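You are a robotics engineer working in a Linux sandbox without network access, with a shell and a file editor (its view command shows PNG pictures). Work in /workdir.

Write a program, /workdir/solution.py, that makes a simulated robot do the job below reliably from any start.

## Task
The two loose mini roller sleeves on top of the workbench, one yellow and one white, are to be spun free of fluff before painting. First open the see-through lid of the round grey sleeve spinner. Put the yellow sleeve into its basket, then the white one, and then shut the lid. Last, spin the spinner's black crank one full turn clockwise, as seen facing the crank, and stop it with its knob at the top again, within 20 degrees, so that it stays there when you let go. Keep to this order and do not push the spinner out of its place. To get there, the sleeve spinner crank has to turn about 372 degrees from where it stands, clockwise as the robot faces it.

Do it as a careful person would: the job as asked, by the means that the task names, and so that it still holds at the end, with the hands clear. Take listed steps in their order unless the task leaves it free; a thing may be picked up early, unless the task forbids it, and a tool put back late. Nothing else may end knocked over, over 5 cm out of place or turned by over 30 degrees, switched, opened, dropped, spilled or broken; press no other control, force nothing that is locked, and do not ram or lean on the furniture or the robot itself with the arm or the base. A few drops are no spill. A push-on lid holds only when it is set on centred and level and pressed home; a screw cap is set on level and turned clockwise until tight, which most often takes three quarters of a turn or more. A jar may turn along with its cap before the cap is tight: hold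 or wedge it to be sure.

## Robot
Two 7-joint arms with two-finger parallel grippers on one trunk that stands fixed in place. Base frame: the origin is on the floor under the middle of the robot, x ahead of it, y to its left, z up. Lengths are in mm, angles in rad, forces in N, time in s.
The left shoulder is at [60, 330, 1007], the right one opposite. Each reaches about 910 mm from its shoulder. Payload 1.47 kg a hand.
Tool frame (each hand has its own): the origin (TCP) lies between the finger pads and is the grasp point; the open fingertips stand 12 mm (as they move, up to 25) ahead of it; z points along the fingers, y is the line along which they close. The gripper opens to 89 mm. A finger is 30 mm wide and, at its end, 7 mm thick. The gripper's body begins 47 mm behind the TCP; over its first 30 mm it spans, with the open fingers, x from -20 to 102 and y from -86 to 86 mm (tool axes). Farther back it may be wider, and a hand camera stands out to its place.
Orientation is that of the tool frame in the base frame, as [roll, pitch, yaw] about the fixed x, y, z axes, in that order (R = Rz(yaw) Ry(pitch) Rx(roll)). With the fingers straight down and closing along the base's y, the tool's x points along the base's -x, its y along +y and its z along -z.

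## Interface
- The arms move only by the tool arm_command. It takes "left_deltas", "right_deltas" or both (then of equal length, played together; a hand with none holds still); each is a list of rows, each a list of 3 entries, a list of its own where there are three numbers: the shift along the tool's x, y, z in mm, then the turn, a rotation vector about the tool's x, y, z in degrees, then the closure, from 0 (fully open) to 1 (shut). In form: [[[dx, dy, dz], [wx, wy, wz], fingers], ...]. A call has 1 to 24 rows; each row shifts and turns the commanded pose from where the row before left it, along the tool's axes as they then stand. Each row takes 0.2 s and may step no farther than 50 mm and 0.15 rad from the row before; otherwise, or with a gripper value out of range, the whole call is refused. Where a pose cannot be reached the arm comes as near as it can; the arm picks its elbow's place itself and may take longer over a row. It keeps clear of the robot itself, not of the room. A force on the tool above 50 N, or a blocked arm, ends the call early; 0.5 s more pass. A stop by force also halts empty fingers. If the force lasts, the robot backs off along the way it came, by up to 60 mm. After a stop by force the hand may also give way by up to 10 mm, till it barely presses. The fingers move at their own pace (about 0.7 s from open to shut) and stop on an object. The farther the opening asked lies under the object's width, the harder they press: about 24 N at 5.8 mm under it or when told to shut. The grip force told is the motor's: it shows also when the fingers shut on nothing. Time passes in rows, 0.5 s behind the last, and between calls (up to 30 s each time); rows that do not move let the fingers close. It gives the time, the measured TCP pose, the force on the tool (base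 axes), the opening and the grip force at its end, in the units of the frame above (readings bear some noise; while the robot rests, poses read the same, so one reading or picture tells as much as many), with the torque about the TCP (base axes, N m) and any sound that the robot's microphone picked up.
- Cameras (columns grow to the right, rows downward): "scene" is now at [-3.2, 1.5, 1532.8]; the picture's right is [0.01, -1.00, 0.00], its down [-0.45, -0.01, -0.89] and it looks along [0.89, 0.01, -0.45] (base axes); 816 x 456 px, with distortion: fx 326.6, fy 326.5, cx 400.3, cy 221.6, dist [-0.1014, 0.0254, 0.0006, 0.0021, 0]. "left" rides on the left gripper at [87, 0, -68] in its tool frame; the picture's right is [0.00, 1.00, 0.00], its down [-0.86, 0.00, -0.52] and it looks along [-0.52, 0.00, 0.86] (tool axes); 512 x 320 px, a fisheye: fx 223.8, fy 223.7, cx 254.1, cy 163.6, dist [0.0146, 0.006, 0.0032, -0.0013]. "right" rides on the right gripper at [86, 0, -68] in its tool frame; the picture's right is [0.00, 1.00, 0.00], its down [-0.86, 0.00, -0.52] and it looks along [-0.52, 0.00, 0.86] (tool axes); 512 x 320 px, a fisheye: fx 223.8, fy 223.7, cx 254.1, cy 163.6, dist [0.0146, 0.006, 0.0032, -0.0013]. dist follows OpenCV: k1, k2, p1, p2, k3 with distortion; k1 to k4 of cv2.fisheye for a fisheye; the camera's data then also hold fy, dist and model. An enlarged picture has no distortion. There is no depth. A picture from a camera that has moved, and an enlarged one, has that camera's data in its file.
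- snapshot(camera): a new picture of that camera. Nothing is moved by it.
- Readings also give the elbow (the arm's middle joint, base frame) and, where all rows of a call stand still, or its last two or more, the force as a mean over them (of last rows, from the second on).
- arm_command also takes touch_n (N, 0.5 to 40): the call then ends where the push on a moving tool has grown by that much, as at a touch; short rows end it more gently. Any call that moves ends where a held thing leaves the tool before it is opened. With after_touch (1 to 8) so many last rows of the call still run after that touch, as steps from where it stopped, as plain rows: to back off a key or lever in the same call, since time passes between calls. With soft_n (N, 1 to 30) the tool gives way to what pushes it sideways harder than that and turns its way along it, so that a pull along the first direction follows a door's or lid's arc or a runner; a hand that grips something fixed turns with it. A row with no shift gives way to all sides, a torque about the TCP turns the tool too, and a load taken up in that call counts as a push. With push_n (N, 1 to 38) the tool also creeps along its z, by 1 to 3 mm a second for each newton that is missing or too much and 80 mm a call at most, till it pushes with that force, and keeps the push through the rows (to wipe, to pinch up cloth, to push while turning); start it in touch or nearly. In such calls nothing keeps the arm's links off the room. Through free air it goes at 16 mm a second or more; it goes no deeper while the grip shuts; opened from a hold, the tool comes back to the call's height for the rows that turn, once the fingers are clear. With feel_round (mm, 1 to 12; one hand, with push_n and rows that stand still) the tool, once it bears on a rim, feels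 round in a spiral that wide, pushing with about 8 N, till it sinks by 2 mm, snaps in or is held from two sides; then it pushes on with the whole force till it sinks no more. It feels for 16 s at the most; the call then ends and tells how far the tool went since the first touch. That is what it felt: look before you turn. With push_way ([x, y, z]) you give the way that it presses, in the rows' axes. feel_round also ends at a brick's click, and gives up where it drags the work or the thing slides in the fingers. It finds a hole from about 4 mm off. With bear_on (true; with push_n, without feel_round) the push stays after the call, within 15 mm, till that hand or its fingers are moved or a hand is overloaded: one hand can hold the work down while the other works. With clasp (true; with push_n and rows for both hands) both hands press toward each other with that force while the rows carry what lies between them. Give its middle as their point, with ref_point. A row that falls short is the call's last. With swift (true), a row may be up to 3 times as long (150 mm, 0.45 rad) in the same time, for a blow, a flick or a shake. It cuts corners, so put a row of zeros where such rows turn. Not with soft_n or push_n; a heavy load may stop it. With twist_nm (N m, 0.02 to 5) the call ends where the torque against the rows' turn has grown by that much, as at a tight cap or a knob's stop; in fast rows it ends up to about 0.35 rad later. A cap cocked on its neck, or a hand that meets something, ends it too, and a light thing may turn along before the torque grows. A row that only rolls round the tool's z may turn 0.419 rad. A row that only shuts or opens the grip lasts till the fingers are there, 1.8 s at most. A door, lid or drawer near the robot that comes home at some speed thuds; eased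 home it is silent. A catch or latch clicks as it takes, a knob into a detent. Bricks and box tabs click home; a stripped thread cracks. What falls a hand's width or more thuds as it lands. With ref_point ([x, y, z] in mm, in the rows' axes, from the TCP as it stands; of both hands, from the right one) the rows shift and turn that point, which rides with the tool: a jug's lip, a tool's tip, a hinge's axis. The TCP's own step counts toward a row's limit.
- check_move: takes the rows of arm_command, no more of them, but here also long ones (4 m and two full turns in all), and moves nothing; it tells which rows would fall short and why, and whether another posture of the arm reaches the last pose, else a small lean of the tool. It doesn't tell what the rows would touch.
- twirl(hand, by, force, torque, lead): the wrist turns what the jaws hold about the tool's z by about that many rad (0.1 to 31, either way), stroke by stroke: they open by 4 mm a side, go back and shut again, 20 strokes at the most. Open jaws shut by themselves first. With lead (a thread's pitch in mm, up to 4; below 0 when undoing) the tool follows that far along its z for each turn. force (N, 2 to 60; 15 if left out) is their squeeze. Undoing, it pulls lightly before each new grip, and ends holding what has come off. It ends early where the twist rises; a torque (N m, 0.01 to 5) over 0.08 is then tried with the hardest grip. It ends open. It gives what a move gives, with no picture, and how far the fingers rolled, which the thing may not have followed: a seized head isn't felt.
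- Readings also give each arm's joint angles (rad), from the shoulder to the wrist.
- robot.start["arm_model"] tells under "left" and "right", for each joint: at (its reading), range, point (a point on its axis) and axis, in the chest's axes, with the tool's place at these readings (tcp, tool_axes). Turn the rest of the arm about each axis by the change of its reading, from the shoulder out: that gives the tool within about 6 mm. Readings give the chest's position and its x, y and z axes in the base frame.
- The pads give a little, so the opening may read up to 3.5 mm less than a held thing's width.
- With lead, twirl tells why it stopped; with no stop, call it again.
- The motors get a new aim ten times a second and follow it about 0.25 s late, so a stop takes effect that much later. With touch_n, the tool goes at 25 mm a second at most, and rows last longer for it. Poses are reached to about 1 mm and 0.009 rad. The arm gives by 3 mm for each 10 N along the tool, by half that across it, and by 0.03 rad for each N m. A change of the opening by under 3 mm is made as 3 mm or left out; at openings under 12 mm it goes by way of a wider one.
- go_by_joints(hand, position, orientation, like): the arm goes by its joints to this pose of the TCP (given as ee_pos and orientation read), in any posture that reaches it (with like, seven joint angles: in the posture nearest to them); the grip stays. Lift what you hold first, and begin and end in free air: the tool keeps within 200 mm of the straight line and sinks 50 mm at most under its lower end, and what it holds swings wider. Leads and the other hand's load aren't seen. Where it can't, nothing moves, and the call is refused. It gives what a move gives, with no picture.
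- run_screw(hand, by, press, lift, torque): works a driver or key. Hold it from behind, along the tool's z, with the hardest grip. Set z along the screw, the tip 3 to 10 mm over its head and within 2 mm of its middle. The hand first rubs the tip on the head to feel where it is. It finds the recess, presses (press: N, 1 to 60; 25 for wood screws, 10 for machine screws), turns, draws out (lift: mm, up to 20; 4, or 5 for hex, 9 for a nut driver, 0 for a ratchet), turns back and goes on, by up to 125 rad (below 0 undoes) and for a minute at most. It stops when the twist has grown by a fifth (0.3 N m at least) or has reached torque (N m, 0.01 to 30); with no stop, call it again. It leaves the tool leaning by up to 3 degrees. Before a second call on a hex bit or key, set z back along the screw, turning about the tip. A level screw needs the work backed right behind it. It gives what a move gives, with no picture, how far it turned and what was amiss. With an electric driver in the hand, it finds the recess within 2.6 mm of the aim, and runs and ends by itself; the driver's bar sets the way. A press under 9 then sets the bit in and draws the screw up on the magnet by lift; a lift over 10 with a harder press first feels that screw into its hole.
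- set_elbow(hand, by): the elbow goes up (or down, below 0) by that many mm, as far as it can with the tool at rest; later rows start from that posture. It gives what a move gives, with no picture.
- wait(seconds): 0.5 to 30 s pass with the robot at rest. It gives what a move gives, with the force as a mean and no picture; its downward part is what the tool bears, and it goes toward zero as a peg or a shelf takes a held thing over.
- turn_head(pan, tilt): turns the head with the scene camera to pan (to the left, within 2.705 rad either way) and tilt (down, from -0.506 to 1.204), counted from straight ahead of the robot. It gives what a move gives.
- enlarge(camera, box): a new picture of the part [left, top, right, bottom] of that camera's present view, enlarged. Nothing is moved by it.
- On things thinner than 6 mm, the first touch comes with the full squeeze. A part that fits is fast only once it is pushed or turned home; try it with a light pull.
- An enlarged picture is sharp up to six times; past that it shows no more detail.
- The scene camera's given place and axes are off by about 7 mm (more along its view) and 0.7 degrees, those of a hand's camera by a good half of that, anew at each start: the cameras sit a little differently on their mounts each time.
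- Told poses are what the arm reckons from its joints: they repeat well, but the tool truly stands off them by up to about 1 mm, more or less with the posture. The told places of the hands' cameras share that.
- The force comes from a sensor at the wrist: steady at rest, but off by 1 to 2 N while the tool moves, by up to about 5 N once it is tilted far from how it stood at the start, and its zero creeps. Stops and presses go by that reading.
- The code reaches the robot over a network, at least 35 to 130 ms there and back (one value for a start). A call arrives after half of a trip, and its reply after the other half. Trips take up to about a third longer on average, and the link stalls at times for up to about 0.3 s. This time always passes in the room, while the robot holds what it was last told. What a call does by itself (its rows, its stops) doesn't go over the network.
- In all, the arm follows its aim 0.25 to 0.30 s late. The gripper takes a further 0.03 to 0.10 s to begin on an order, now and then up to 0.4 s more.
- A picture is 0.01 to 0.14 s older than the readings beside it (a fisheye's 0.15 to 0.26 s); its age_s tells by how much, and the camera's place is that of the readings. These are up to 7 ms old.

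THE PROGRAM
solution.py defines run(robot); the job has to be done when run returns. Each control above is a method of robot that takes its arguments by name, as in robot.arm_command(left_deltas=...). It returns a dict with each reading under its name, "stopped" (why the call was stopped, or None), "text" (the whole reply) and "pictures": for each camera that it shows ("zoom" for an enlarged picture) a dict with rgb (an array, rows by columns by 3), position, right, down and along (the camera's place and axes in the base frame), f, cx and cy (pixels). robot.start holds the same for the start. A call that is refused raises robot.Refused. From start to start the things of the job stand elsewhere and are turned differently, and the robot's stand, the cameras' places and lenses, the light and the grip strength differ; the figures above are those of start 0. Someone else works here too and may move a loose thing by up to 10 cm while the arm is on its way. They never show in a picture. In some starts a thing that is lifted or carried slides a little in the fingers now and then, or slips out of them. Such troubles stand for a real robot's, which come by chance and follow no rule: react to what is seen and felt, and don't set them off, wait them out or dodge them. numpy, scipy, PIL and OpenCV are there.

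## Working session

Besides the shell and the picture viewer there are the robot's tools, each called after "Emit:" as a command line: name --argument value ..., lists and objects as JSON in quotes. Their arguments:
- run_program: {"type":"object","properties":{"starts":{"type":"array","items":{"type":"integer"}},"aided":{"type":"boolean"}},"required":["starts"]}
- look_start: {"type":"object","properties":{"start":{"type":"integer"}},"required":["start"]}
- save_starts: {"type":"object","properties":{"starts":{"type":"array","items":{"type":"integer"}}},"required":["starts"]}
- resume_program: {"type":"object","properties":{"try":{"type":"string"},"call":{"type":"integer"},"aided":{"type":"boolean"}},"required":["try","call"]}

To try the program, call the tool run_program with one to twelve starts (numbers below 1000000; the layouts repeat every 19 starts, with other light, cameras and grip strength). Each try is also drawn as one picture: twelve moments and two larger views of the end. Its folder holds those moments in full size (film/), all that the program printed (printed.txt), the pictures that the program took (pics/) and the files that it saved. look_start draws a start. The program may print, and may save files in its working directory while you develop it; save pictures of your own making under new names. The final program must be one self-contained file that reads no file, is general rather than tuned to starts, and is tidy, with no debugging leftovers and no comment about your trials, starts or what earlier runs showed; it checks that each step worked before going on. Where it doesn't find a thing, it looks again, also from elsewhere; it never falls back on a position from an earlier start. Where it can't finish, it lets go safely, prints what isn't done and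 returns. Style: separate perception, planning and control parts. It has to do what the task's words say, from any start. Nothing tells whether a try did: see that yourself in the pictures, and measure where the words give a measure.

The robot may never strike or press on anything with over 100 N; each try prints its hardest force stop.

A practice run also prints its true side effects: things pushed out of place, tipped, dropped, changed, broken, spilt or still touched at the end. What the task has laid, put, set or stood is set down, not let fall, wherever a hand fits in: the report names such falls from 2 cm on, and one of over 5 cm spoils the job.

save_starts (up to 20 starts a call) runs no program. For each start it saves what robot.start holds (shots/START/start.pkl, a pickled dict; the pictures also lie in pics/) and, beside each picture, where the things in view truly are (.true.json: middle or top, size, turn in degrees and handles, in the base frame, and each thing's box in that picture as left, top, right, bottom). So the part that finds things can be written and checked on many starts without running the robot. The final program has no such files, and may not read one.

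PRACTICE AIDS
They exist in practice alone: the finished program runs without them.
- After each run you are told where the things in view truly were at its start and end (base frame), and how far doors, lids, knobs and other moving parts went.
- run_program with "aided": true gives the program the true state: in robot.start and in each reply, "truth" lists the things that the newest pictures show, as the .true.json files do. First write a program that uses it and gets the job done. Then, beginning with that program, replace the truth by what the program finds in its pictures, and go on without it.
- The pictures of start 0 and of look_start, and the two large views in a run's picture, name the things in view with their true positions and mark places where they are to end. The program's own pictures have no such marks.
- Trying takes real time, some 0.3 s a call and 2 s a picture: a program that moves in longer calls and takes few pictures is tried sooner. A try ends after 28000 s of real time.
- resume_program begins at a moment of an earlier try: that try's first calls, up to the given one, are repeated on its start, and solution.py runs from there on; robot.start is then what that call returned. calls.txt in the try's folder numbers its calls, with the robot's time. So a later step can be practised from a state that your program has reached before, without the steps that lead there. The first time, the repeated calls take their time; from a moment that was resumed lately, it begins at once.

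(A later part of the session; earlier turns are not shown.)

```bash
cd /workdir && cat src/30_plan.py
```

```text
# ======================================================================================================
# Planning: room to move in
# ======================================================================================================

def build_hand_balls():
    """Balls that cover a hand: x, y, z, radius, and the share by which each follows its finger."""
    balls = []
    for side in (-1, 1):
        finger = [(x, 3.5, -3.5, 3.5) for x in (-11.5, 0, 11.5)]
        finger += [(x, 5.5, z, 5.5) for x in (-10, 0, 10) for z in (-15, -26, -37)]
        finger += [(x, y, z, 9) for x in (-5, 5) for y, z in ((12, -47), (24, -58))]
        balls += [(x, side * y, z, r, side, 1) for x, y, z, r in finger]
        balls += [(0, side * 43, -72, 9, side * 0.75, 1), (0, side * 52, -72, 9, side * 0.2, 0)]
    body = [(x, y, -55, 8) for x in (-14, 14) for y in (-38, -19, 0, 19, 38)]
    body += [(x, y, -70, 14) for x in (-10, 10) for y in (-34, -11, 11, 34)]
    body += [(0, y, -95, 28) for y in (-20, 0, 20)] + [(0, y, -125, 34) for y in (-10, 10)]
    body += [(0, 0, z, 40) for z in (-160, -200, -240, -280)] + [(0, 42, -162, 10)]
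    body += [(-50, y, z, 8) for y in (-10, 10) for z in (-87, -100, -113)]
    body += [(89, 0, -82, 21), (65, 0, -102, 9), (45, 0, -116, 9)]
    return np.array(balls + [(*ball, 0, 0) for ball in body], float)


HAND_BALLS = build_hand_balls()


def hand_balls(opening):
    """Centres, in the tool frame, of the hand's balls at one opening or at several."""
    opening = np.asarray(opening, float)[..., None]
    x, y, z, _, sideways, forward = HAND_BALLS.T
    return np.stack([x + 0 * opening, y + sideways * opening / 2, z + forward * fingertip_reach(opening)], -1)


def sleeve_balls(sleeve):
    """Centres and radii of balls that cover a sleeve."""
    across = axes_from(sleeve.axis, X if abs(sleeve.axis[0]) < 0.9 else Y)
    rim = level(np.arange(8) * pi / 4) @ across.T * (SLEEVE_RADIUS - 3)
    rims = np.concatenate([rim + sleeve.axis * end * (SLEEVE_HALF - 3) for end in (-1, 1)])
    core = np.linspace(-32, 32, 6)[:, None] * sleeve.axis
    return sleeve.centre + np.concatenate([rims, core]), np.r_[[3.5] * len(rims), [SLEEVE_RADIUS] * len(core)]


def slab_distance(*excesses):
    """Distance to a body, from how far a point lies beyond each of its pairs of faces."""
    return np.sqrt(sum(np.maximum(e, 0) ** 2 for e in excesses)) + np.minimum(np.maximum.reduce(excesses), 0)


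def box_distance(points, low, high):
    return slab_distance(*np.moveaxis(np.maximum(low - points, points - high), -1, 0))


def rod_distance(points, centre, axis, radius, half):
    offset = points - centre
    along = offset @ axis
    across = np.sqrt(np.maximum(np.einsum("...k,...k", offset, offset) - along ** 2, 0))
    return slab_distance(across - radius, np.abs(along) - half)


@dataclass(frozen=True)
class Room:
    """What a hand has to keep clear of. The part that it works on is left out."""
    spinner: Spinner
    sleeves: tuple = ()
    with_lid: bool = True
    with_knob: bool = True
    headroom: float = 0.0

    def distance(self, points):
        own = self.spinner.to_own(points)
        radius, height = np.hypot(own[..., 0], own[..., 1]), own[..., 2]
        outside = radius - BAND_RADIUS - 1
        gaps = [height - self.headroom, box_distance(own, BASE_LOW, BASE_HIGH),
                box_distance(own, HINGE_LOW, HINGE_HIGH), slab_distance(outside, height - BASKET_FLOOR),
                rod_distance(own, CRANK_AXIS + X * (KNOB_ROOT + 10), X, CRANK_RADIUS + 10, 10)]
        for inside, top in ((DRUM_INSIDE, DRUM_TOP), (BASKET_INSIDE, BASKET_TOP), (RIB_INSIDE, RIB_TOP)):
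            gaps.append(slab_distance(np.maximum(inside - radius, outside), height - top))
        if self.with_lid:
            shut = swing_with_lid(own, -self.spinner.lid)
            gaps += [rod_distance(shut, Z * (LID_TOP - 4), Z, LID_RADIUS, 4), box_distance(shut, TAB_LOW, TAB_HIGH)]
        if self.with_knob:
            middle = knob_place(self.spinner.crank, (KNOB_ROOT + KNOB_END) / 2)
            gaps.append(rod_distance(own, middle, X, KNOB_RADIUS, (KNOB_ROOT - KNOB_END) / 2))
        gaps += [rod_distance(points, s.centre, s.axis, SLEEVE_RADIUS, SLEEVE_HALF) for s in self.sleeves]
        return np.minimum.reduce(gaps)

    def gap(self, places, axes, centres, radii):
        """Least distance of balls that ride on the tool, for each pose of the tool."""
        points = places[..., None, :] + centres @ np.swapaxes(axes, -1, -2)
        return (self.distance(points) - radii).min(-1)

    def hand_gap(self, path):
        places, axes, openings = (np.array(part) for part in zip(*path))
        return self.gap(places, axes, hand_balls(openings), HAND_BALLS[:, 3]).min()

    def load_gap(self, path, load):
        """Least distance of a held sleeve, which is given in the tool frame."""
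        places, axes, _ = (np.array(part) for part in zip(*path))
        return self.gap(places, axes, *sleeve_balls(load)).min()


# ======================================================================================================
# Planning: postures of an arm
# ======================================================================================================

LONGEST_STRETCH = 641.0
WRIST_BEHIND_TCP, WRIST_OFFSET = 247.0, 76.0
SHOULDER_COLUMN_RADIUS, NECK_RADIUS, NECK_TOP = 58.0, 70.0, 1620.0


class Chain:
    """An arm's kinematics, for many sets of joint angles at once."""

    def __init__(self, start, side):
        model = start["arm_model"][side]
        self.chest, chest_axes = np.array(start["chest position"], float), np.array(start["chest axes"], float)
        self.home = np.array(model["at"], float)
        self.low, self.high = np.array(model["range"], float).T
        self.points = np.array(model["point"]) @ chest_axes + self.chest
        self.pivots = unit(np.array(model["axis"]) @ chest_axes)
        self.tcp = np.array(model["tcp"]) @ chest_axes + self.chest
        tool = np.array(model["tool_axes"]) @ chest_axes
        self.tool = axes_from(tool[2], tool[0])
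        self.crosses = np.cross(np.eye(3), self.pivots[:, None])
        self.shoulder = self.points[1]
        self.ball_links, self.ball_points, self.ball_radii = self.build_balls()

    def build_balls(self):
        """Balls that cover the links; the elbow's comes first and the wrist's second."""
        shoulder, upper, elbow, wrist = self.points[1:5]
        forearm = self.pivots[4] * (self.pivots[4] @ (elbow - wrist))
        balls = [(2, elbow, 95), (4, wrist, 55), (2, (shoulder + upper) / 2, 75), (2, upper, 75)]
        balls += [(3, wrist + share * forearm, 62) for share in (0.4, 0.6, 0.8, 1.0)]
        balls += [(4, wrist + share * forearm + side * self.pivots[5], 48)
                  for share in (0, 0.2) for side in (-45, 45)]
        return (np.array(part) for part in zip(*balls))

    def links(self, joints):
        """Rotation and shift of each link from where it lies at the home posture."""
        angles = np.reshape(joints, (-1, 7)) - self.home
        rotation, shift, rotations, shifts = np.eye(3), 0.0, [], []
        for angle, cross, point in zip(angles.T[..., None, None], self.crosses, self.points):
            turned = rotation @ (np.eye(3) + np.sin(angle) * cross + (1 - np.cos(angle)) * (cross @ cross))
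            shift, rotation = shift + (rotation - turned) @ point, turned
            rotations.append(rotation)
            shifts.append(shift)
        return np.stack(rotations, 1), np.stack(shifts, 1)

    def pose(self, joints):
        rotations, shifts = self.links(joints)
        return rotations[:, 6] @ self.tcp + shifts[:, 6], rotations[:, 6] @ self.tool

    def balls(self, joints):
        rotations, shifts = self.links(joints)
        return np.einsum("nkab,kb->nka", rotations[:, self.ball_links], self.ball_points) + shifts[:, self.ball_links]

    def pose_and_jacobian(self, joints):
        """The Jacobian comes transposed, with shifts in units of 300 mm."""
        rotations, shifts = self.links(joints)
        place = rotations[:, 6] @ self.tcp + shifts[:, 6]
        pivots = np.einsum("njab,jb->nja", rotations, self.pivots)
        points = np.einsum("njab,jb->nja", rotations, self.points) + shifts
        jacobian = np.concatenate([np.cross(pivots, place[:, None] - points) / 300, pivots], 2)
        return place, rotations[:, 6] @ self.tool, jacobian

    def solve(self, places, axes, joints, steps, shy=0.0):
        """Joint angles near the given ones that reach the poses, and which do. Shy ones leave their limits."""
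        middle, half = (self.low + self.high) / 2, (self.high - self.low) / 2
        for step in range(steps + 1):
            place, tool, jacobian = self.pose_and_jacobian(joints)
            error = np.concatenate([(places - place) / 300,
                                    Rotation.from_matrix(axes @ np.swapaxes(tool, 1, 2)).as_rotvec()], 1)
            if step == steps:
                return joints, np.linalg.norm(error, axis=1) < 0.004
            drift = -shy * (step < steps - 5) * ((joints - middle) / half) ** 5
            wanted = error - np.einsum("nja,nj->na", jacobian, drift)
            damped = np.swapaxes(jacobian, 1, 2) @ jacobian + 5e-4 * np.eye(6)
            change = drift + (jacobian @ np.linalg.solve(damped, wanted[..., None]))[..., 0]
            change /= np.maximum(1, np.abs(change).max(1, keepdims=True) / 0.5)
            joints = np.clip(joints + change, self.low, self.high)

    def stretch(self, path):
        """The least length from shoulder to wrist that the farthest waypoint calls for."""
        places, axes, _ = (np.array(part) for part in zip(*path))
        offset = places - WRIST_BEHIND_TCP * axes[:, :, 2] - self.shoulder
        along = np.einsum("nk,nk->n", offset, axes[:, :, 2])
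        across = np.sqrt(np.maximum((offset ** 2).sum(1) - along ** 2, 0))
        return np.hypot(along, across - WRIST_OFFSET).max()

    def parked(self):
        """The home posture, swung out to the arm's own side, where it is out of the scene camera's view."""
        outward = np.sign(self.shoulder[1] - self.chest[1]) * np.sign(self.pivots[0, 2])
        return self.home + np.eye(7)[0] * outward * pi / 2


Plan = namedtuple("Plan", "cost side path joints detail")
Option = namedtuple("Option", "cost path detail", defaults=(None,))


class Planner:
    """Chooses an arm and a posture for a path of the tool, and finds a way there. The other arm is parked."""

    def __init__(self, start):
        self.chains = {side: Chain(start, side) for side in SIDES}
        self.random = np.random.default_rng(0)

    def body_gap(self, side, joints):
        """Least distance of an arm's forearm and hand from the rest of the robot."""
        chain, other = self.chains[side], self.chains[SIDES[1 - SIDES.index(side)]]
        place, axes = chain.pose(joints)
        coarse_hand = np.array([[0, 0, -20], [0, 0, -90], [0, 0, -170], [0, 0, -260], [89, 0, -82]])
        outer = chain.ball_links >= 3
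        hand = place[:, None] + coarse_hand @ np.swapaxes(axes, 1, 2)
        points = np.concatenate([chain.balls(joints)[:, outer], hand], 1)
        radii = np.r_[chain.ball_radii[outer], 55, 55, 45, 45, 25]
        gaps = [rod_distance(points, c.shoulder * [1, 1, 0], Z, SHOULDER_COLUMN_RADIUS, c.shoulder[2] + 70)
                for c in (chain, other)]
        gaps.append(rod_distance(points, chain.chest * [1, 1, 0], Z, NECK_RADIUS, NECK_TOP))
        gaps += [np.linalg.norm(points - centre, axis=-1) - radius
                 for centre, radius in zip(other.balls(other.parked())[0], other.ball_radii)]
        return (np.minimum.reduce(gaps) - radii).min(1)

    def posture_cost(self, side, joints, room):
        """Grows near joint limits, obstacles and singular postures and with a low elbow; infinite where unfit."""
        chain = self.chains[side]
        balls = chain.balls(joints)
        margin = np.minimum(joints - chain.low, chain.high - joints).min(1)
        gap = np.minimum((room.distance(balls) - chain.ball_radii).min(1), self.body_gap(side, joints))
        stretch = np.linalg.norm(balls[:, 1] - chain.shoulder, axis=1)
        elbow = balls[:, 0, 2] - chain.shoulder[2]
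        agility = np.linalg.svd(chain.pose_and_jacobian(joints)[2], compute_uv=False)[:, -1]
        cost = (3 * np.maximum(0.45 - margin, 0) + np.maximum(50 - gap, 0) / 50 + np.maximum(130 - elbow, 0) / 150
                + np.maximum(stretch - 615, 0) / 40 + 4 * np.maximum(0.2 - agility, 0))
        return np.where((margin > 0.1) & (gap > 5) & (stretch < LONGEST_STRETCH + 2), cost, np.inf)

    def choose(self, side, options, room, now, keep_posture=False, batch=16, batches=4):
        """The cheapest plan among options with paths of equal length, or None."""
        chain = self.chains[side]
        options = sorted((o for o in options if chain.stretch(o.path) < LONGEST_STRETCH), key=lambda o: o.cost)
        best = None
        for first in range(0, min(len(options), batch * batches), batch):
            if best and best.cost < options[first].cost + 0.6:
                break
            plan = self.choose_among(side, options[first:first + batch], room, now, keep_posture)
            if plan and (best is None or plan.cost < best.cost):
                best = plan
        return best

    def choose_among(self, side, options, room, now, keep_posture):
        chain = self.chains[side]
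        seeds = 1 if keep_posture else 40
        owner = np.repeat(np.arange(len(options)), seeds)
        places = np.array([[w.place for w in o.path] for o in options])
        axes = np.array([[w.axes for w in o.path] for o in options])
        joints = self.random.uniform([0, -1.2, -1.2, 0.8, -2.6, -1.2, -2.8], [0, 0.8, 1.2, 2.4, 2.6, 2.2, 2.8],
                                     (len(owner), 7))
        bearing = np.array([heading_of(p - chain.shoulder) for p in places[:, 0]])
        joints[:, 0] = bearing[owner] * chain.pivots[0, 2] + self.random.normal(0, 0.7, len(owner))
        joints[::seeds] = now
        joints, reached = chain.solve(places[owner, 0], axes[owner, 0], joints, 45, 0 if keep_posture else 0.2)
        tracks, worst = joints[:, None], np.zeros(len(owner))
        for index in range(places.shape[1]):
            if index:
                joints, reached = chain.solve(places[owner, index], axes[owner, index], tracks[:, -1], 8)
                reached &= np.abs(joints - tracks[:, -1]).max(1) < 1.0
                tracks = np.concatenate([tracks, joints[:, None]], 1)
            worst = np.maximum(worst, self.posture_cost(side, joints, room))
            fit = reached & np.isfinite(worst)
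            if not fit.any():
                return None
            owner, tracks, worst = owner[fit], tracks[fit], worst[fit]
        cost = (np.array([o.cost for o in options])[owner] + worst + 0.04 * np.abs(tracks[:, 0] - now).sum(1)
                + 0.03 * np.abs(np.diff(tracks[..., :6], axis=1)).sum((1, 2)))
        best = int(np.argmin(cost))
        option = options[owner[best]]
        return Plan(cost[best], side, option.path, tracks[best], option.detail)

    def free_gap(self, side, joints, room, opening, load):
        """Least distance of arm, hand and load from the room and the robot, for each posture."""
        chain = self.chains[side]
        place, axes = chain.pose(joints)
        gaps = [(room.distance(chain.balls(joints)) - chain.ball_radii).min(1), self.body_gap(side, joints) + 15,
                room.gap(place, axes, hand_balls(opening), HAND_BALLS[:, 3])]
        if load is not None:
            gaps.append(room.gap(place, axes, *sleeve_balls(load)))
        return np.minimum.reduce(gaps)

    def route(self, side, now, goal, room, opening, load=None):
        """Postures to pass on straight lines in joint space, high over the bench, ending with the goal."""
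        chain, ends = self.chains[side], np.array([now, goal])
        rooms = (room, replace(room, headroom=130.0))
        needs_at_ends = [self.free_gap(side, ends, r, opening, load) - 6 for r in rooms]

        def advance(a, b):
            """The last free posture on the line from a to b, and whether that is b."""
            line = np.linspace(a, b, int(np.abs(b - a).max() / 0.05) + 3)
            from_ends = np.abs(line[:, None] - ends).max(2)
            free = np.all([self.free_gap(side, line, r, opening, load) >= np.minimum(need + 45 * from_ends, 35).min(1)
                           for r, need in zip(rooms, needs_at_ends)], axis=0)
            return (b, True) if free.all() else (line[int(0.7 * np.argmin(free))], False)

        def grow(tree, target):
            branch = min(tree, key=lambda way: np.linalg.norm(way[-1] - target))
            end, arrived = advance(branch[-1], target)
            tree.append(branch + [end])
            return arrived

        def straighten(way):
            for index in range(len(way) - 1, 1, -1):
                if advance(way[0], way[index])[1]:
                    return [way[index], *straighten(way[index:])]
            return way[1:2] and [way[1], *straighten(way[1:])]

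        if advance(now, goal)[1]:
            return [goal]
        trees, ways = ([[now]], [[goal]]), []
        for index in range(1500):
            growing, other = trees[index % 2], trees[1 - index % 2]
            spread = self.random.uniform(0.1, 0.4 + min(index / 500, 0.6))
            target = now + self.random.uniform() * (goal - now) + self.random.normal(0, spread, 7)
            grow(growing, np.clip(target, chain.low + 0.2, chain.high - 0.2))
            if grow(other, growing[-1][-1]):
                ways.append(straighten(trees[0][-1] + trees[1][-1][-2::-1]))
                if len(ways) > 5:
                    break
        if not ways:
            raise Trouble(f"no free way was found for the {side} arm")
        return min(ways, key=lambda way: np.linalg.norm(np.diff([now, *way], axis=0), axis=1).sum())


# ======================================================================================================
# Planning: paths of the tool
# ======================================================================================================

def at_fingertips(tips, axes, opening):
    """The waypoint that puts the middle between the fingertips at a point."""
    return Waypoint(tips - axes[:, 2] * fingertip_reach(opening), axes, opening)


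def backed_off(waypoint, distance, opening=None):
    return Waypoint(waypoint.place - waypoint.axes[:, 2] * distance, waypoint.axes, opening or waypoint.opening)


def between(a, b, share):
    return Waypoint(a.place + share * (b.place - a.place), a.axes @ turn(turn_between(a.axes, b.axes), share),
                    a.opening + share * (b.opening - a.opening))


def look_options(room, target, distance, heading, elevation, roll=0.0):
    """Poses from which a hand camera sees a target above its fingers, as nearly as can be from the given angles."""
    options = []
    for offsets in np.radians(list(product(range(-60, 61, 15), (-15, 0, 15, 30), (-20, 0, 20)))):
        toward, down, rolled = np.array([heading, elevation, roll]) + offsets
        along = level(toward) * cos(down) - Z * sin(down)
        axes = axes_from(along, level(toward) * sin(down) + Z * cos(down)) @ turn(Z, rolled) @ turn(Y, CAMERA_PITCH)
        path = [Waypoint(target - along * distance - axes @ CAMERA_PLACE, axes, FULL_OPENING)]
        if room.hand_gap(path) > 45:
            options.append(Option(1.5 * np.linalg.norm(offsets), path))
    return options


TAB_FORK, TAB_CLEAR = 20.0, 46.0


def lid_waypoint(spinner, slant, lid, opening=TAB_FORK):
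    """The tab lies loosely between the pads; the fingers point along the hinge, slanted toward the drum."""
    axes = axes_from([cos(slant), -sin(slant), 0], Y + X * sin(slant))
    tips = np.array([6 * cos(slant), BAND_RADIUS + 6 + FINGER_HALF_WIDTH * cos(slant), HINGE[2]])
    return at_fingertips(spinner.to_base(swing_with_lid(tips, lid)), spinner.axes @ turn(X, lid) @ axes, opening)


def lid_path(spinner, slants, goal):
    """Stand-off, the arc from the lid's angle to the goal, and a stand-off again; slants are at shut and open."""
    arc = [lid_waypoint(spinner, np.interp(lid, [0, LID_OPEN], slants), lid)
           for lid in np.linspace(spinner.lid, goal, 11)]
    return [backed_off(arc[0], 75, TAB_CLEAR), *arc, backed_off(arc[-1], 75, TAB_CLEAR)]


def lid_options(room, goal):
    options = []
    for slants in np.radians(list(product((0, 8, 20, 35, 50, 65), (0, 8, 20, 35)))):
        path = lid_path(room.spinner, slants, goal)
        if replace(room, with_lid=False).hand_gap(path) > 2:
            options.append(Option(0.6 * np.abs(slants - radians(8)).sum(), path, slants))
    return options


KNOB_PLAY, KNOB_CLEAR, KNOB_INSERTION = 3.0, 22.0, 32.0
KNOB_SKIN = np.array([[x, KNOB_RADIUS * cos(a), KNOB_RADIUS * sin(a)]
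                      for x in np.arange(KNOB_END, KNOB_ROOT, 1.5) for a in np.arange(24) * pi / 12])
Fork = namedtuple("Fork", "dip swerve lag")


def crank_waypoint(spinner, fork, crank, play=KNOB_PLAY):
    """The knob lies loosely between the pads.

    The knob is fixed to the crank, so it would roll out of a firm grip. The hand rolls along with the crank
    instead, within the fork's lag, so that a pad always faces the knob's way; near the bench it stays level.
    """
    from_bottom = crank - pi
    roll = from_bottom - fork.lag * np.tanh(from_bottom / fork.lag)
    axes = axes_from(level(fork.swerve) * cos(fork.dip) - Z * sin(fork.dip), Z) @ turn(Z, roll)
    tips = knob_place(crank, KNOB_END + KNOB_INSERTION)
    skin = (KNOB_SKIN + knob_place(crank, 0) - tips) @ axes
    for depth in range(0, -20, -1):
        held = skin[skin[:, 2] < depth, :2]
        low, high = held.min(0), held.max(0)
        middle, opening = np.r_[(low + high) / 2, depth], high[1] - low[1] + 2 * play
        foremost = tips[0] + axes[0] @ middle + np.abs(axes[0, :2]) @ [FINGER_HALF_WIDTH, opening / 2 + 7]
        if foremost < KNOB_ROOT - 3:
            break
    tips = tips + axes @ middle
    lowest = tips[2] - FINGER_HALF_WIDTH * abs(axes[2, 0]) - (opening / 2 + 7) * abs(axes[2, 1])
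    if lowest < 6:
        tips = tips + axes[:, 0] * (6 - lowest) / axes[2, 0]
    return at_fingertips(spinner.to_base(tips), spinner.axes @ axes, opening)


def crank_path(spinner, fork, begin, end):
    """Stand-off, a stroke of the crank, and a stand-off again."""
    count = ceil(abs(end - begin) / radians(19)) + 1
    arc = [crank_waypoint(spinner, fork, crank) for crank in np.linspace(begin, end, max(count, 2))]
    first, last = (backed_off(w, 85, w.opening + KNOB_CLEAR) for w in (arc[0], arc[-1]))
    return [first, *arc, last]


def crank_options(room, begin, end):
    options = []
    for dip, swerve, lag in product((26, 34), (0, -12, 12, -24, 24, -33, 33, -42, 42), (30, 42)):
        fork = Fork(*np.radians([dip, swerve, lag]))
        slant = np.arccos(cos(fork.dip) * cos(fork.swerve))
        if slant < radians(50):
            path = crank_path(room.spinner, fork, begin, end)
            if replace(room, with_knob=False).hand_gap(path) > 3:
                options.append(Option(3 * (slant - radians(26)) + fork.lag - radians(30), path, fork))
    return options


SLEEVE_WIDTH, SLEEVE_CLEAR, SLEEVE_RELEASE = 2 * SLEEVE_RADIUS, 70.0, 47.0
GRIP_DEPTH, GRIP_PAST_AXIS = 30.0, 6.0
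GRIP_TILTS = np.radians([10, 20, 25, 30, 35, 40, 45, 55, 65, 75])


def held_sleeve(tilt):
    """A sleeve in the tool frame, held at one end and at an angle to the fingers; its axis points to that end."""
    axis, ahead = X * sin(tilt) - Z * cos(tilt), X * cos(tilt) + Z * sin(tilt)
    tips = Z * fingertip_reach(SLEEVE_WIDTH)
    return Sleeve(tips - ahead * GRIP_PAST_AXIS - axis * (SLEEVE_HALF - GRIP_DEPTH), axis)


def holding(load, centre, axis, ahead, opening=SLEEVE_WIDTH):
    """The waypoint that gives a held sleeve a centre and an axis, with the hand's camera to the side ahead."""
    axes = axes_from(axis, ahead) @ axes_from(load.axis, X + Z * 0.5).T
    return Waypoint(centre - axes @ load.centre, axes, opening)


def pick_path(sleeve, tilt, ahead, opening):
    """Stand-off, the grasp, and the lift."""
    grasp = holding(held_sleeve(tilt), sleeve.centre, sleeve.axis, ahead, opening)
    lifted = Waypoint(grasp.place + Z * 60 - unit(grasp.axes[:, 2] * [1, 1, 0]) * 25, grasp.axes, SLEEVE_WIDTH)
    return [backed_off(grasp, 95), backed_off(grasp, 45), grasp, lifted]


def pick_options(room, sleeve, shoulder, tilts):
    """Ways to take a sleeve that is not among the room's; tilts maps each angle of grip to its cost."""
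    bearing = heading_of(sleeve.centre - shoulder)
    if sleeve.upright:
        stances = [(sleeve, level(bearing + s), 0.5 * abs(s)) for s in np.radians(np.arange(-90, 91, 15))]
    else:
        stances = [(replace(sleeve, axis=end * sleeve.axis), Z, 0.0) for end in (-1, 1)]
    options = []
    for (stance, ahead, cost), (tilt, tilt_cost), opening in product(stances, tilts.items(), (SLEEVE_CLEAR, 54.0)):
        path = pick_path(stance, tilt, ahead, opening)
        gap = min(room.hand_gap(path), room.load_gap(path[-1:], held_sleeve(tilt)))
        if gap > 3:
            cost_of_gap = max(25 - gap, 0) / 20 + (SLEEVE_CLEAR - opening) / 50
            options.append(Option(cost + tilt_cost + cost_of_gap, path, (tilt, ahead, opening, stance)))
    return options


Drop = namedtuple("Drop", "foot heading lean swing short rise")
HOVER = 28.0


def place_path(load, drop):
    """High over the spot, down to a hover, standing on the spot, and away with open fingers.

    The sleeve comes swung foot first and short of its spot where the arm would not reach otherwise.
    """
    ahead = level(drop.heading)

    def standing(foot, lean, opening=SLEEVE_WIDTH):
        axis = Z * cos(lean) - ahead * sin(lean)
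        centre = foot + axis * SLEEVE_HALF + Z * SLEEVE_RADIUS * abs(sin(lean))
        return holding(load, centre, axis, ahead, opening)

    over = standing(drop.foot + Z * drop.rise - ahead * drop.short, drop.lean + drop.swing)
    hover, down = standing(drop.foot + Z * HOVER, drop.lean), standing(drop.foot, drop.lean, SLEEVE_RELEASE)
    return [over, *(between(over, hover, share) for share in (0.25, 0.5, 0.75)), hover, down,
            backed_off(down, 40), backed_off(down, 120)]


def basket_options(room, load, chain, leave_room, count=500):
    """Ways to stand a held sleeve in the basket; the first one goes to the far side to leave room."""
    random = np.random.default_rng(0)
    bearing = heading_of(room.spinner.origin - chain.shoulder)
    options = []
    for _ in range(count):
        forward = random.uniform(20, 36) if leave_room else random.uniform(-36, 36)
        sideways = random.normal(0, 5 if leave_room else 12)
        foot = room.spinner.origin + level(bearing) * forward + level(bearing + pi / 2) * sideways + Z * BASKET_FLOOR
        swerve = random.normal(0, 0.2)
        lean = random.choice([0, 0, radians(random.uniform(-9, 9))])
        drop = Drop(foot, bearing + swerve, lean, radians(random.choice([0, 0, 10, 20, 30])), random.uniform(0, 45),
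                    DRUM_TOP - BASKET_FLOOR + 35)
        if any(s.upright and np.linalg.norm((s.centre - foot)[:2]) < SLEEVE_WIDTH + 5 for s in room.sleeves):
            continue
        path = place_path(load, drop)
        stretch = chain.stretch(path)
        if stretch > LONGEST_STRETCH:
            continue
        gap = min(room.hand_gap(path), room.load_gap(path[:5], load))
        if gap > 4:
            cost = (max(16 - gap, 0) / 6 + 4 * abs(lean) + 0.4 * drop.swing + 0.3 * abs(swerve)
                    + max(stretch - 615, 0) / 80 + leave_room * max(30 - forward, 0) / 15)
            options.append(Option(cost, path, drop))
    return options


def relay_spots(spinner, shoulders):
    """Spots beside the spinner for setting a sleeve down to take it anew, handiest first."""
    spots = spinner.to_base([(x, y, 0) for x in range(-140, 61, 20) for y in range(220, 421, 20)])
    reach = np.linalg.norm(spots[:, None, :2] - shoulders[:, :2], axis=2)
    awkward = np.abs(reach.min(1) - 480) + 0.5 * np.maximum(reach.max(1) - 680, 0)
    return spots[np.argsort(awkward)]


def bench_options(room, load, chain, spots):
    """Ways to stand a held sleeve on one of the spots, the earlier the better."""
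    options = []
    for (rank, foot), swerve in product(enumerate(spots[:30]), np.radians([0, -20, 20, -40, 40])):
        drop = Drop(foot, heading_of(foot - chain.shoulder) + swerve, 0.0, 0.0, 0.0, 80.0)
        path = place_path(load, drop)
        if min(room.hand_gap(path), room.load_gap(path[:5], load)) > 20:
            options.append(Option(0.03 * rank + 0.5 * abs(swerve), path, drop))
    return options
```

```bash
cd /workdir && cat src/40_control.py src/50_job.py
```

```text
# ======================================================================================================
# Control
# ======================================================================================================

MOST_ROWS = 24


class Arm:
    """Moves one arm and its fingers. Every move starts from the measured pose."""

    def __init__(self, robot, side, chain):
        self.robot, self.side, self.chain = robot, side, chain
        self.read(robot.start)
        self.opening = self.width

    def read(self, reply):
        self.place = np.array(reply[f"{self.side}_ee_pos"], float)
        self.axes = Rotation.from_euler("xyz", reply[f"{self.side}_orientation"]).as_matrix()
        self.joints = np.array(reply[f"{self.side}_joint angles"], float)
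        self.width = reply[f"{self.side}_grip_width"]
        self.stopped = reply["stopped"]

    @property
    def pose(self):
        return Waypoint(self.place, self.axes, self.width)

    def rest(self):
        self.read(self.robot.wait(seconds=0.5))

    def rows(self, path, step, swing, opening):
        """Rows through the waypoints, with their openings unless one is given for all."""
        points = [Waypoint(self.place, self.axes, self.opening)]
        for waypoint in path:
            last = points[-1]
            count = ceil(max(np.linalg.norm(waypoint.place - last.place) / step,
                             np.linalg.norm(turn_between(last.axes, waypoint.axes)) / swing, 1))
            points += [between(last, waypoint, (index + 1) / count) for index in range(count)]
        return [[(a.axes.T @ (b.place - a.place)).tolist(), np.degrees(turn_between(a.axes, b.axes)).tolist(),
                 float(np.clip(1 - (b.opening if opening is None else opening) / FULL_OPENING, 0, 1))]
                for a, b in zip(points, points[1:])]

    def can_follow(self, path):
        rows = self.rows(path, np.inf, np.inf, self.opening)
        return "every row is in reach" in self.robot.check_move(**{f"{self.side}_deltas": rows})["text"]

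    def follow(self, path, step=25.0, swing=0.1, opening=None, touch=None):
        """Runs through the waypoints, and tells whether it got to the last one."""
        rows = self.rows(path, step, swing, opening)
        guard = {"touch_n": touch} if touch else {}
        for first in range(0, len(rows), MOST_ROWS):
            self.read(self.robot.arm_command(**{f"{self.side}_deltas": rows[first:first + MOST_ROWS]}, **guard))
            if self.stopped:
                self.opening = self.width if opening is None else opening
                return False
        self.opening = path[-1].opening if opening is None else opening
        return (np.linalg.norm(path[-1].place - self.place) < 5
                and np.linalg.norm(turn_between(self.axes, path[-1].axes)) < 0.05)

    def grip(self, opening):
        """Drives the fingers to an opening, and tells the one at which they stand."""
        self.follow([self.pose] * 2, opening=opening)
        return self.width

    def back_off(self, distance):
        self.follow([backed_off(self.pose, distance)], opening=self.opening)

    def travel(self, postures):
        """Goes through the postures by the joints, in legs short enough to stay on the straight way."""
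        for goal in postures:
            count = ceil(np.abs(goal - self.joints)[:6].max() / 0.9 + 1e-6)
            for joints in np.linspace(self.joints, goal, count + 1)[1:]:
                self.go_to_posture(joints)

    def go_to_posture(self, joints):
        place, axes = (part[0] for part in self.chain.pose(joints))
        try:
            self.read(self.robot.go_by_joints(hand=self.side, position=place.tolist(), like=joints.tolist(),
                                              orientation=Rotation.from_matrix(axes).as_euler("xyz").tolist()))
        except self.robot.Refused:
            on_the_way = zip(*self.chain.pose(np.linspace(self.joints, joints, 6)[1:]))
            self.follow([Waypoint(*pose, self.opening) for pose in on_the_way], 40, 0.14, self.opening)
        if self.stopped:
            raise Trouble(f"the {self.side} arm was stopped on its way: {self.stopped}")
# ======================================================================================================
# The job
# ======================================================================================================

TRIES = 5
SURVEY_ANGLES = np.radians([(-35, 55, -45), (35, 55, 45), (0, 35, 0)])
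SQUEEZED_SLEEVE = 10.0
FULL_TURN, CRANK_TOLERANCE = 2 * pi, radians(6)


class Job:
    def __init__(self, robot):
        self.planner = Planner(robot.start)
        self.arms = {side: Arm(robot, side, self.planner.chains[side]) for side in SIDES}
        self.eyes = Eyes(robot)
        self.spinner = None
        self.sleeves = {}
        self.load = None

    def steps(self):
        return [("finding the spinner", self.survey),
                ("opening the lid", lambda: self.swing_lid(LID_OPEN)),
                ("putting the yellow sleeve in", lambda: self.put_in("yellow")),
                ("putting the white sleeve in", lambda: self.put_in("white")),
                ("shutting the lid", lambda: self.swing_lid(0.0)),
                ("turning the crank", self.turn_crank)]

    # ---- getting about

    def room(self, without=None):
        return Room(self.spinner, tuple(sleeve for colour, sleeve in self.sleeves.items() if colour != without))

    def best_plan(self, options_for, room):
        """The cheapest plan of either arm, or None; options_for gives the options of an arm's chain."""
        plans = [self.planner.choose(side, options_for(arm.chain), room, arm.joints) for side, arm in self.arms.items()]
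        return min(filter(None, plans), key=lambda plan: plan.cost, default=None)

    def move(self, arm, joints):
        if np.abs(joints - arm.joints).max() < 0.1:
            return
        if self.spinner is None:
            arm.travel([joints])
        else:
            arm.travel(self.planner.route(arm.side, arm.joints, joints, self.room(), arm.width, self.load))

    def park(self, sides=SIDES):
        for side in sides:
            self.move(self.arms[side], self.arms[side].chain.parked())

    def go_to_start(self, plan):
        """Takes the plan's arm to the plan's first waypoint."""
        arm = self.arms[plan.side]
        self.park([side for side in SIDES if side != plan.side])
        self.move(arm, plan.joints[0])
        arm.follow(plan.path[:1], opening=0.0 if self.load else plan.path[0].opening)
        return arm

    # ---- looking

    def survey(self):
        """Finds the spinner, then sees it from several sides, which also shows how the cameras sit."""
        self.park()
        self.spinner, view = self.eyes.find_spinner()
        self.note_sleeves()
        views = [view]
        for side, (heading, elevation, roll) in product(SIDES, SURVEY_ANGLES):
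            room, middle = self.room(), self.spinner.origin + Z * 110
            options = look_options(room, middle, 400, self.spinner.yaw + heading, elevation, roll)
            plan = self.planner.choose(side, options, room, self.arms[side].joints)
            if plan:
                arm = self.go_to_start(plan)
                views.append(self.eyes.hand_view(arm, middle, 230))
        self.spinner = self.eyes.calibrate(views, self.spinner)

    def note_sleeves(self):
        self.sleeves.update(self.eyes.find_sleeves(self.spinner))

    def overlook(self):
        """Clears the view and takes stock with the scene camera."""
        self.park()
        self.spinner = self.eyes.track_from_head(self.spinner)
        self.note_sleeves()

    def spinner_as_planned(self, arm):
        """Looks at the spinner with a hand camera, and tells whether it is about where it was."""
        before = self.spinner
        self.spinner = self.eyes.track_from_hand(arm, before)
        return (np.linalg.norm(self.spinner.origin - before.origin) < 10 and abs(self.spinner.yaw - before.yaw) < 0.06
                and abs(self.spinner.crank - before.crank) < 0.25 and abs(self.spinner.lid - before.lid) < 0.1)

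    # ---- the lid

    def swing_lid(self, goal):
        for _ in range(TRIES):
            self.overlook()
            if abs(self.spinner.lid - goal) < (radians(9) if goal else radians(1.5)):
                return
            room = self.room()
            for end in (goal, (goal + self.spinner.lid) / 2):
                options = lid_options(room, end)
                plan = self.best_plan(lambda chain: options, replace(room, with_lid=False))
                if plan:
                    self.carry_lid(plan, end)
                    break
            else:
                raise Trouble("the lid is out of reach")
        raise Trouble("the lid does not stay where it is put")

    def carry_lid(self, plan, end):
        arm = self.go_to_start(plan)
        if not self.spinner_as_planned(arm):
            return
        stand_off, first, *arc, away = lid_path(self.spinner, plan.detail, end)
        if not arm.can_follow([stand_off, first, *arc]):
            return
        if arm.follow([stand_off, first], opening=TAB_CLEAR, touch=8):
            arm.grip(TAB_FORK)
            if arm.follow(arc, step=15, swing=0.06):
                self.spinner = replace(self.spinner, lid=end)
                if end == 0:
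                    arm.follow([lid_waypoint(self.spinner, plan.detail[0], radians(-2.5))], step=2, touch=5)
                    arm.follow(arc[-1:])
        arm.grip(TAB_CLEAR)
        arm.back_off(75)

    # ---- the sleeves

    def in_basket(self, colour):
        return colour in self.sleeves and np.hypot(*self.spinner.to_own(self.sleeves[colour].centre)[:2]) < DRUM_INSIDE

    def put_in(self, colour):
        for _ in range(2 * TRIES):
            self.overlook()
            if self.in_basket(colour):
                return
            plan, direct = self.plan_pick(colour)
            arm = self.go_to_start(plan)
            if self.pick(arm, colour, plan):
                self.set_down(arm, colour, direct)
        raise Trouble(f"the {colour} sleeve could not be brought into the basket")

    def plan_basket(self, side, load, colour, count=500):
        room, arm = self.room(without=colour), self.arms[side]
        options = basket_options(room, load, arm.chain, colour == COLOURS[0], count)
        return self.planner.choose(side, options, room, arm.joints)

    def plan_pick(self, colour):
        """A plan for taking a sleeve, and whether that grip will do for the basket."""
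        room, sleeve = self.room(without=colour), self.sleeves[colour]
        costs = {}
        for side, arm in self.arms.items():
            plans = {tilt: self.plan_basket(side, held_sleeve(tilt), colour, 200) for tilt in GRIP_TILTS[:7]}
            costs[arm.chain] = {tilt: plan.cost for tilt, plan in plans.items() if plan}
        plan = self.best_plan(lambda chain: pick_options(room, sleeve, chain.shoulder, costs[chain]), room)
        if plan:
            return plan, True
        any_tilt = {tilt: abs(tilt - radians(35)) for tilt in GRIP_TILTS}
        plan = self.best_plan(lambda chain: pick_options(room, sleeve, chain.shoulder, any_tilt), room)
        if plan is None:
            raise Trouble(f"the {colour} sleeve is out of reach")
        return plan, False

    def pick(self, arm, colour, plan):
        """Closes in on a sleeve with a look at each stop, and tells whether it is held and lifted."""
        tilt, ahead, opening, sleeve = plan.detail
        for stop in (1, 2):
            seen = self.eyes.sleeve_from_hand(arm, colour, sleeve, self.spinner)
            if seen is None or np.linalg.norm(seen.centre - sleeve.centre) > 12:
                arm.follow(plan.path[:1])
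                return False
            sleeve = seen
            path = pick_path(sleeve, tilt, ahead, opening)
            if not arm.follow(path[stop:stop + 1], step=15):
                arm.back_off(70)
                return False
        if arm.grip(0.0) < SQUEEZED_SLEEVE:
            arm.grip(opening)
            arm.back_off(95)
            return False
        del self.sleeves[colour]
        self.load = held_sleeve(tilt)
        arm.follow(path[3:], step=15, opening=0.0)
        return self.still_held(arm, colour)

    def still_held(self, arm, colour):
        """Sees how the sleeve lies in the fingers now; opens them if it is gone."""
        arm.rest()
        held = arm.width > SQUEEZED_SLEEVE
        self.load = self.eyes.load_in_hand(arm, colour, self.load) if held else None
        if not held:
            arm.grip(SLEEVE_RELEASE)
        return held

    def plan_bench(self, side, load):
        room, arm = self.room(), self.arms[side]
        shoulders = np.array([chain.shoulder for chain in self.planner.chains.values()])
        spots = self.eyes.bare_spots(relay_spots(self.spinner, shoulders))
        return self.planner.choose(side, bench_options(room, load, arm.chain, spots), room, arm.joints)

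    def set_down(self, arm, colour, into_basket):
        """Stands the held sleeve in the basket, or on the bench where it has to be taken anew."""
        plan = (into_basket and self.plan_basket(arm.side, self.load, colour)) or self.plan_bench(arm.side, self.load)
        if plan is None:
            raise Trouble(f"there is no way to set the {colour} sleeve down")
        drop = plan.detail
        self.go_to_start(plan)
        if not self.still_held(arm, colour):
            return
        self.spinner_as_planned(arm)
        arm.follow(place_path(self.load, drop)[:5], step=15, opening=0.0, touch=6)
        if self.still_held(arm, colour):
            down = place_path(self.load, drop)[5]
            arm.follow([down._replace(place=down.place - Z * 12)], step=2, opening=0.0, touch=3)
            arm.grip(SLEEVE_RELEASE)
            self.sleeves[colour], self.load = Sleeve(drop.foot + Z * SLEEVE_HALF, Z), None
        arm.follow([backed_off(arm.pose, 40), backed_off(arm.pose, 120)], step=15, opening=SLEEVE_RELEASE)
        self.eyes.hand_view(arm, drop.foot + Z * SLEEVE_HALF, 120)

    # ---- the crank

    def turn_crank(self):
        """Turns the crank in two strokes. It rests only at the bottom and at the top, so it is let go only there."""
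        for _ in range(2 * TRIES):
            self.overlook()
            begin = self.spinner.crank
            if abs(FULL_TURN - begin) < CRANK_TOLERANCE:
                return
            end = min(pi * np.floor(begin / pi + 1.3), FULL_TURN)
            whole_turns = FULL_TURN * np.floor((begin + end) / 2 / FULL_TURN)
            room = self.room()
            options = crank_options(room, begin - whole_turns, end - whole_turns)
            plan = self.best_plan(lambda chain: options, room)
            if plan is None:
                raise Trouble("the crank is out of reach")
            self.stroke(plan, end, whole_turns)
        raise Trouble("the crank does not stay at the top")

    def stroke(self, plan, end, whole_turns):
        arm = self.go_to_start(plan)
        if not self.spinner_as_planned(arm):
            return
        stand_off, first, *arc, away = crank_path(self.spinner, plan.detail, self.spinner.crank - whole_turns,
                                                  end - whole_turns)
        if not arm.can_follow([stand_off, first, *arc]):
            return
        if arm.follow([stand_off, first], opening=stand_off.opening, touch=8):
            arm.grip(first.opening)
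            arm.follow(arc[:-1], step=6, swing=0.12, touch=14) and arm.follow(arc[-1:], step=2, touch=14)
            self.spinner = replace(self.spinner, crank=end)
            arm.rest()
        arm.grip(arm.opening + KNOB_CLEAR)
        arm.back_off(85)
        self.spinner_as_planned(arm)

    def let_go(self):
        pass


def run(robot):
    job = Job(robot)
    steps = job.steps()
    for index, (_, step) in enumerate(steps):
        try:
            step()
        except (Trouble, robot.Refused) as trouble:
            print(f"Not done: {', '.join(name for name, _ in steps[index:])}. Reason: {trouble}.")
            job.let_go()
            return
    print("Done: both sleeves are in the spinner, its lid is shut and its crank has gone round once.")
```

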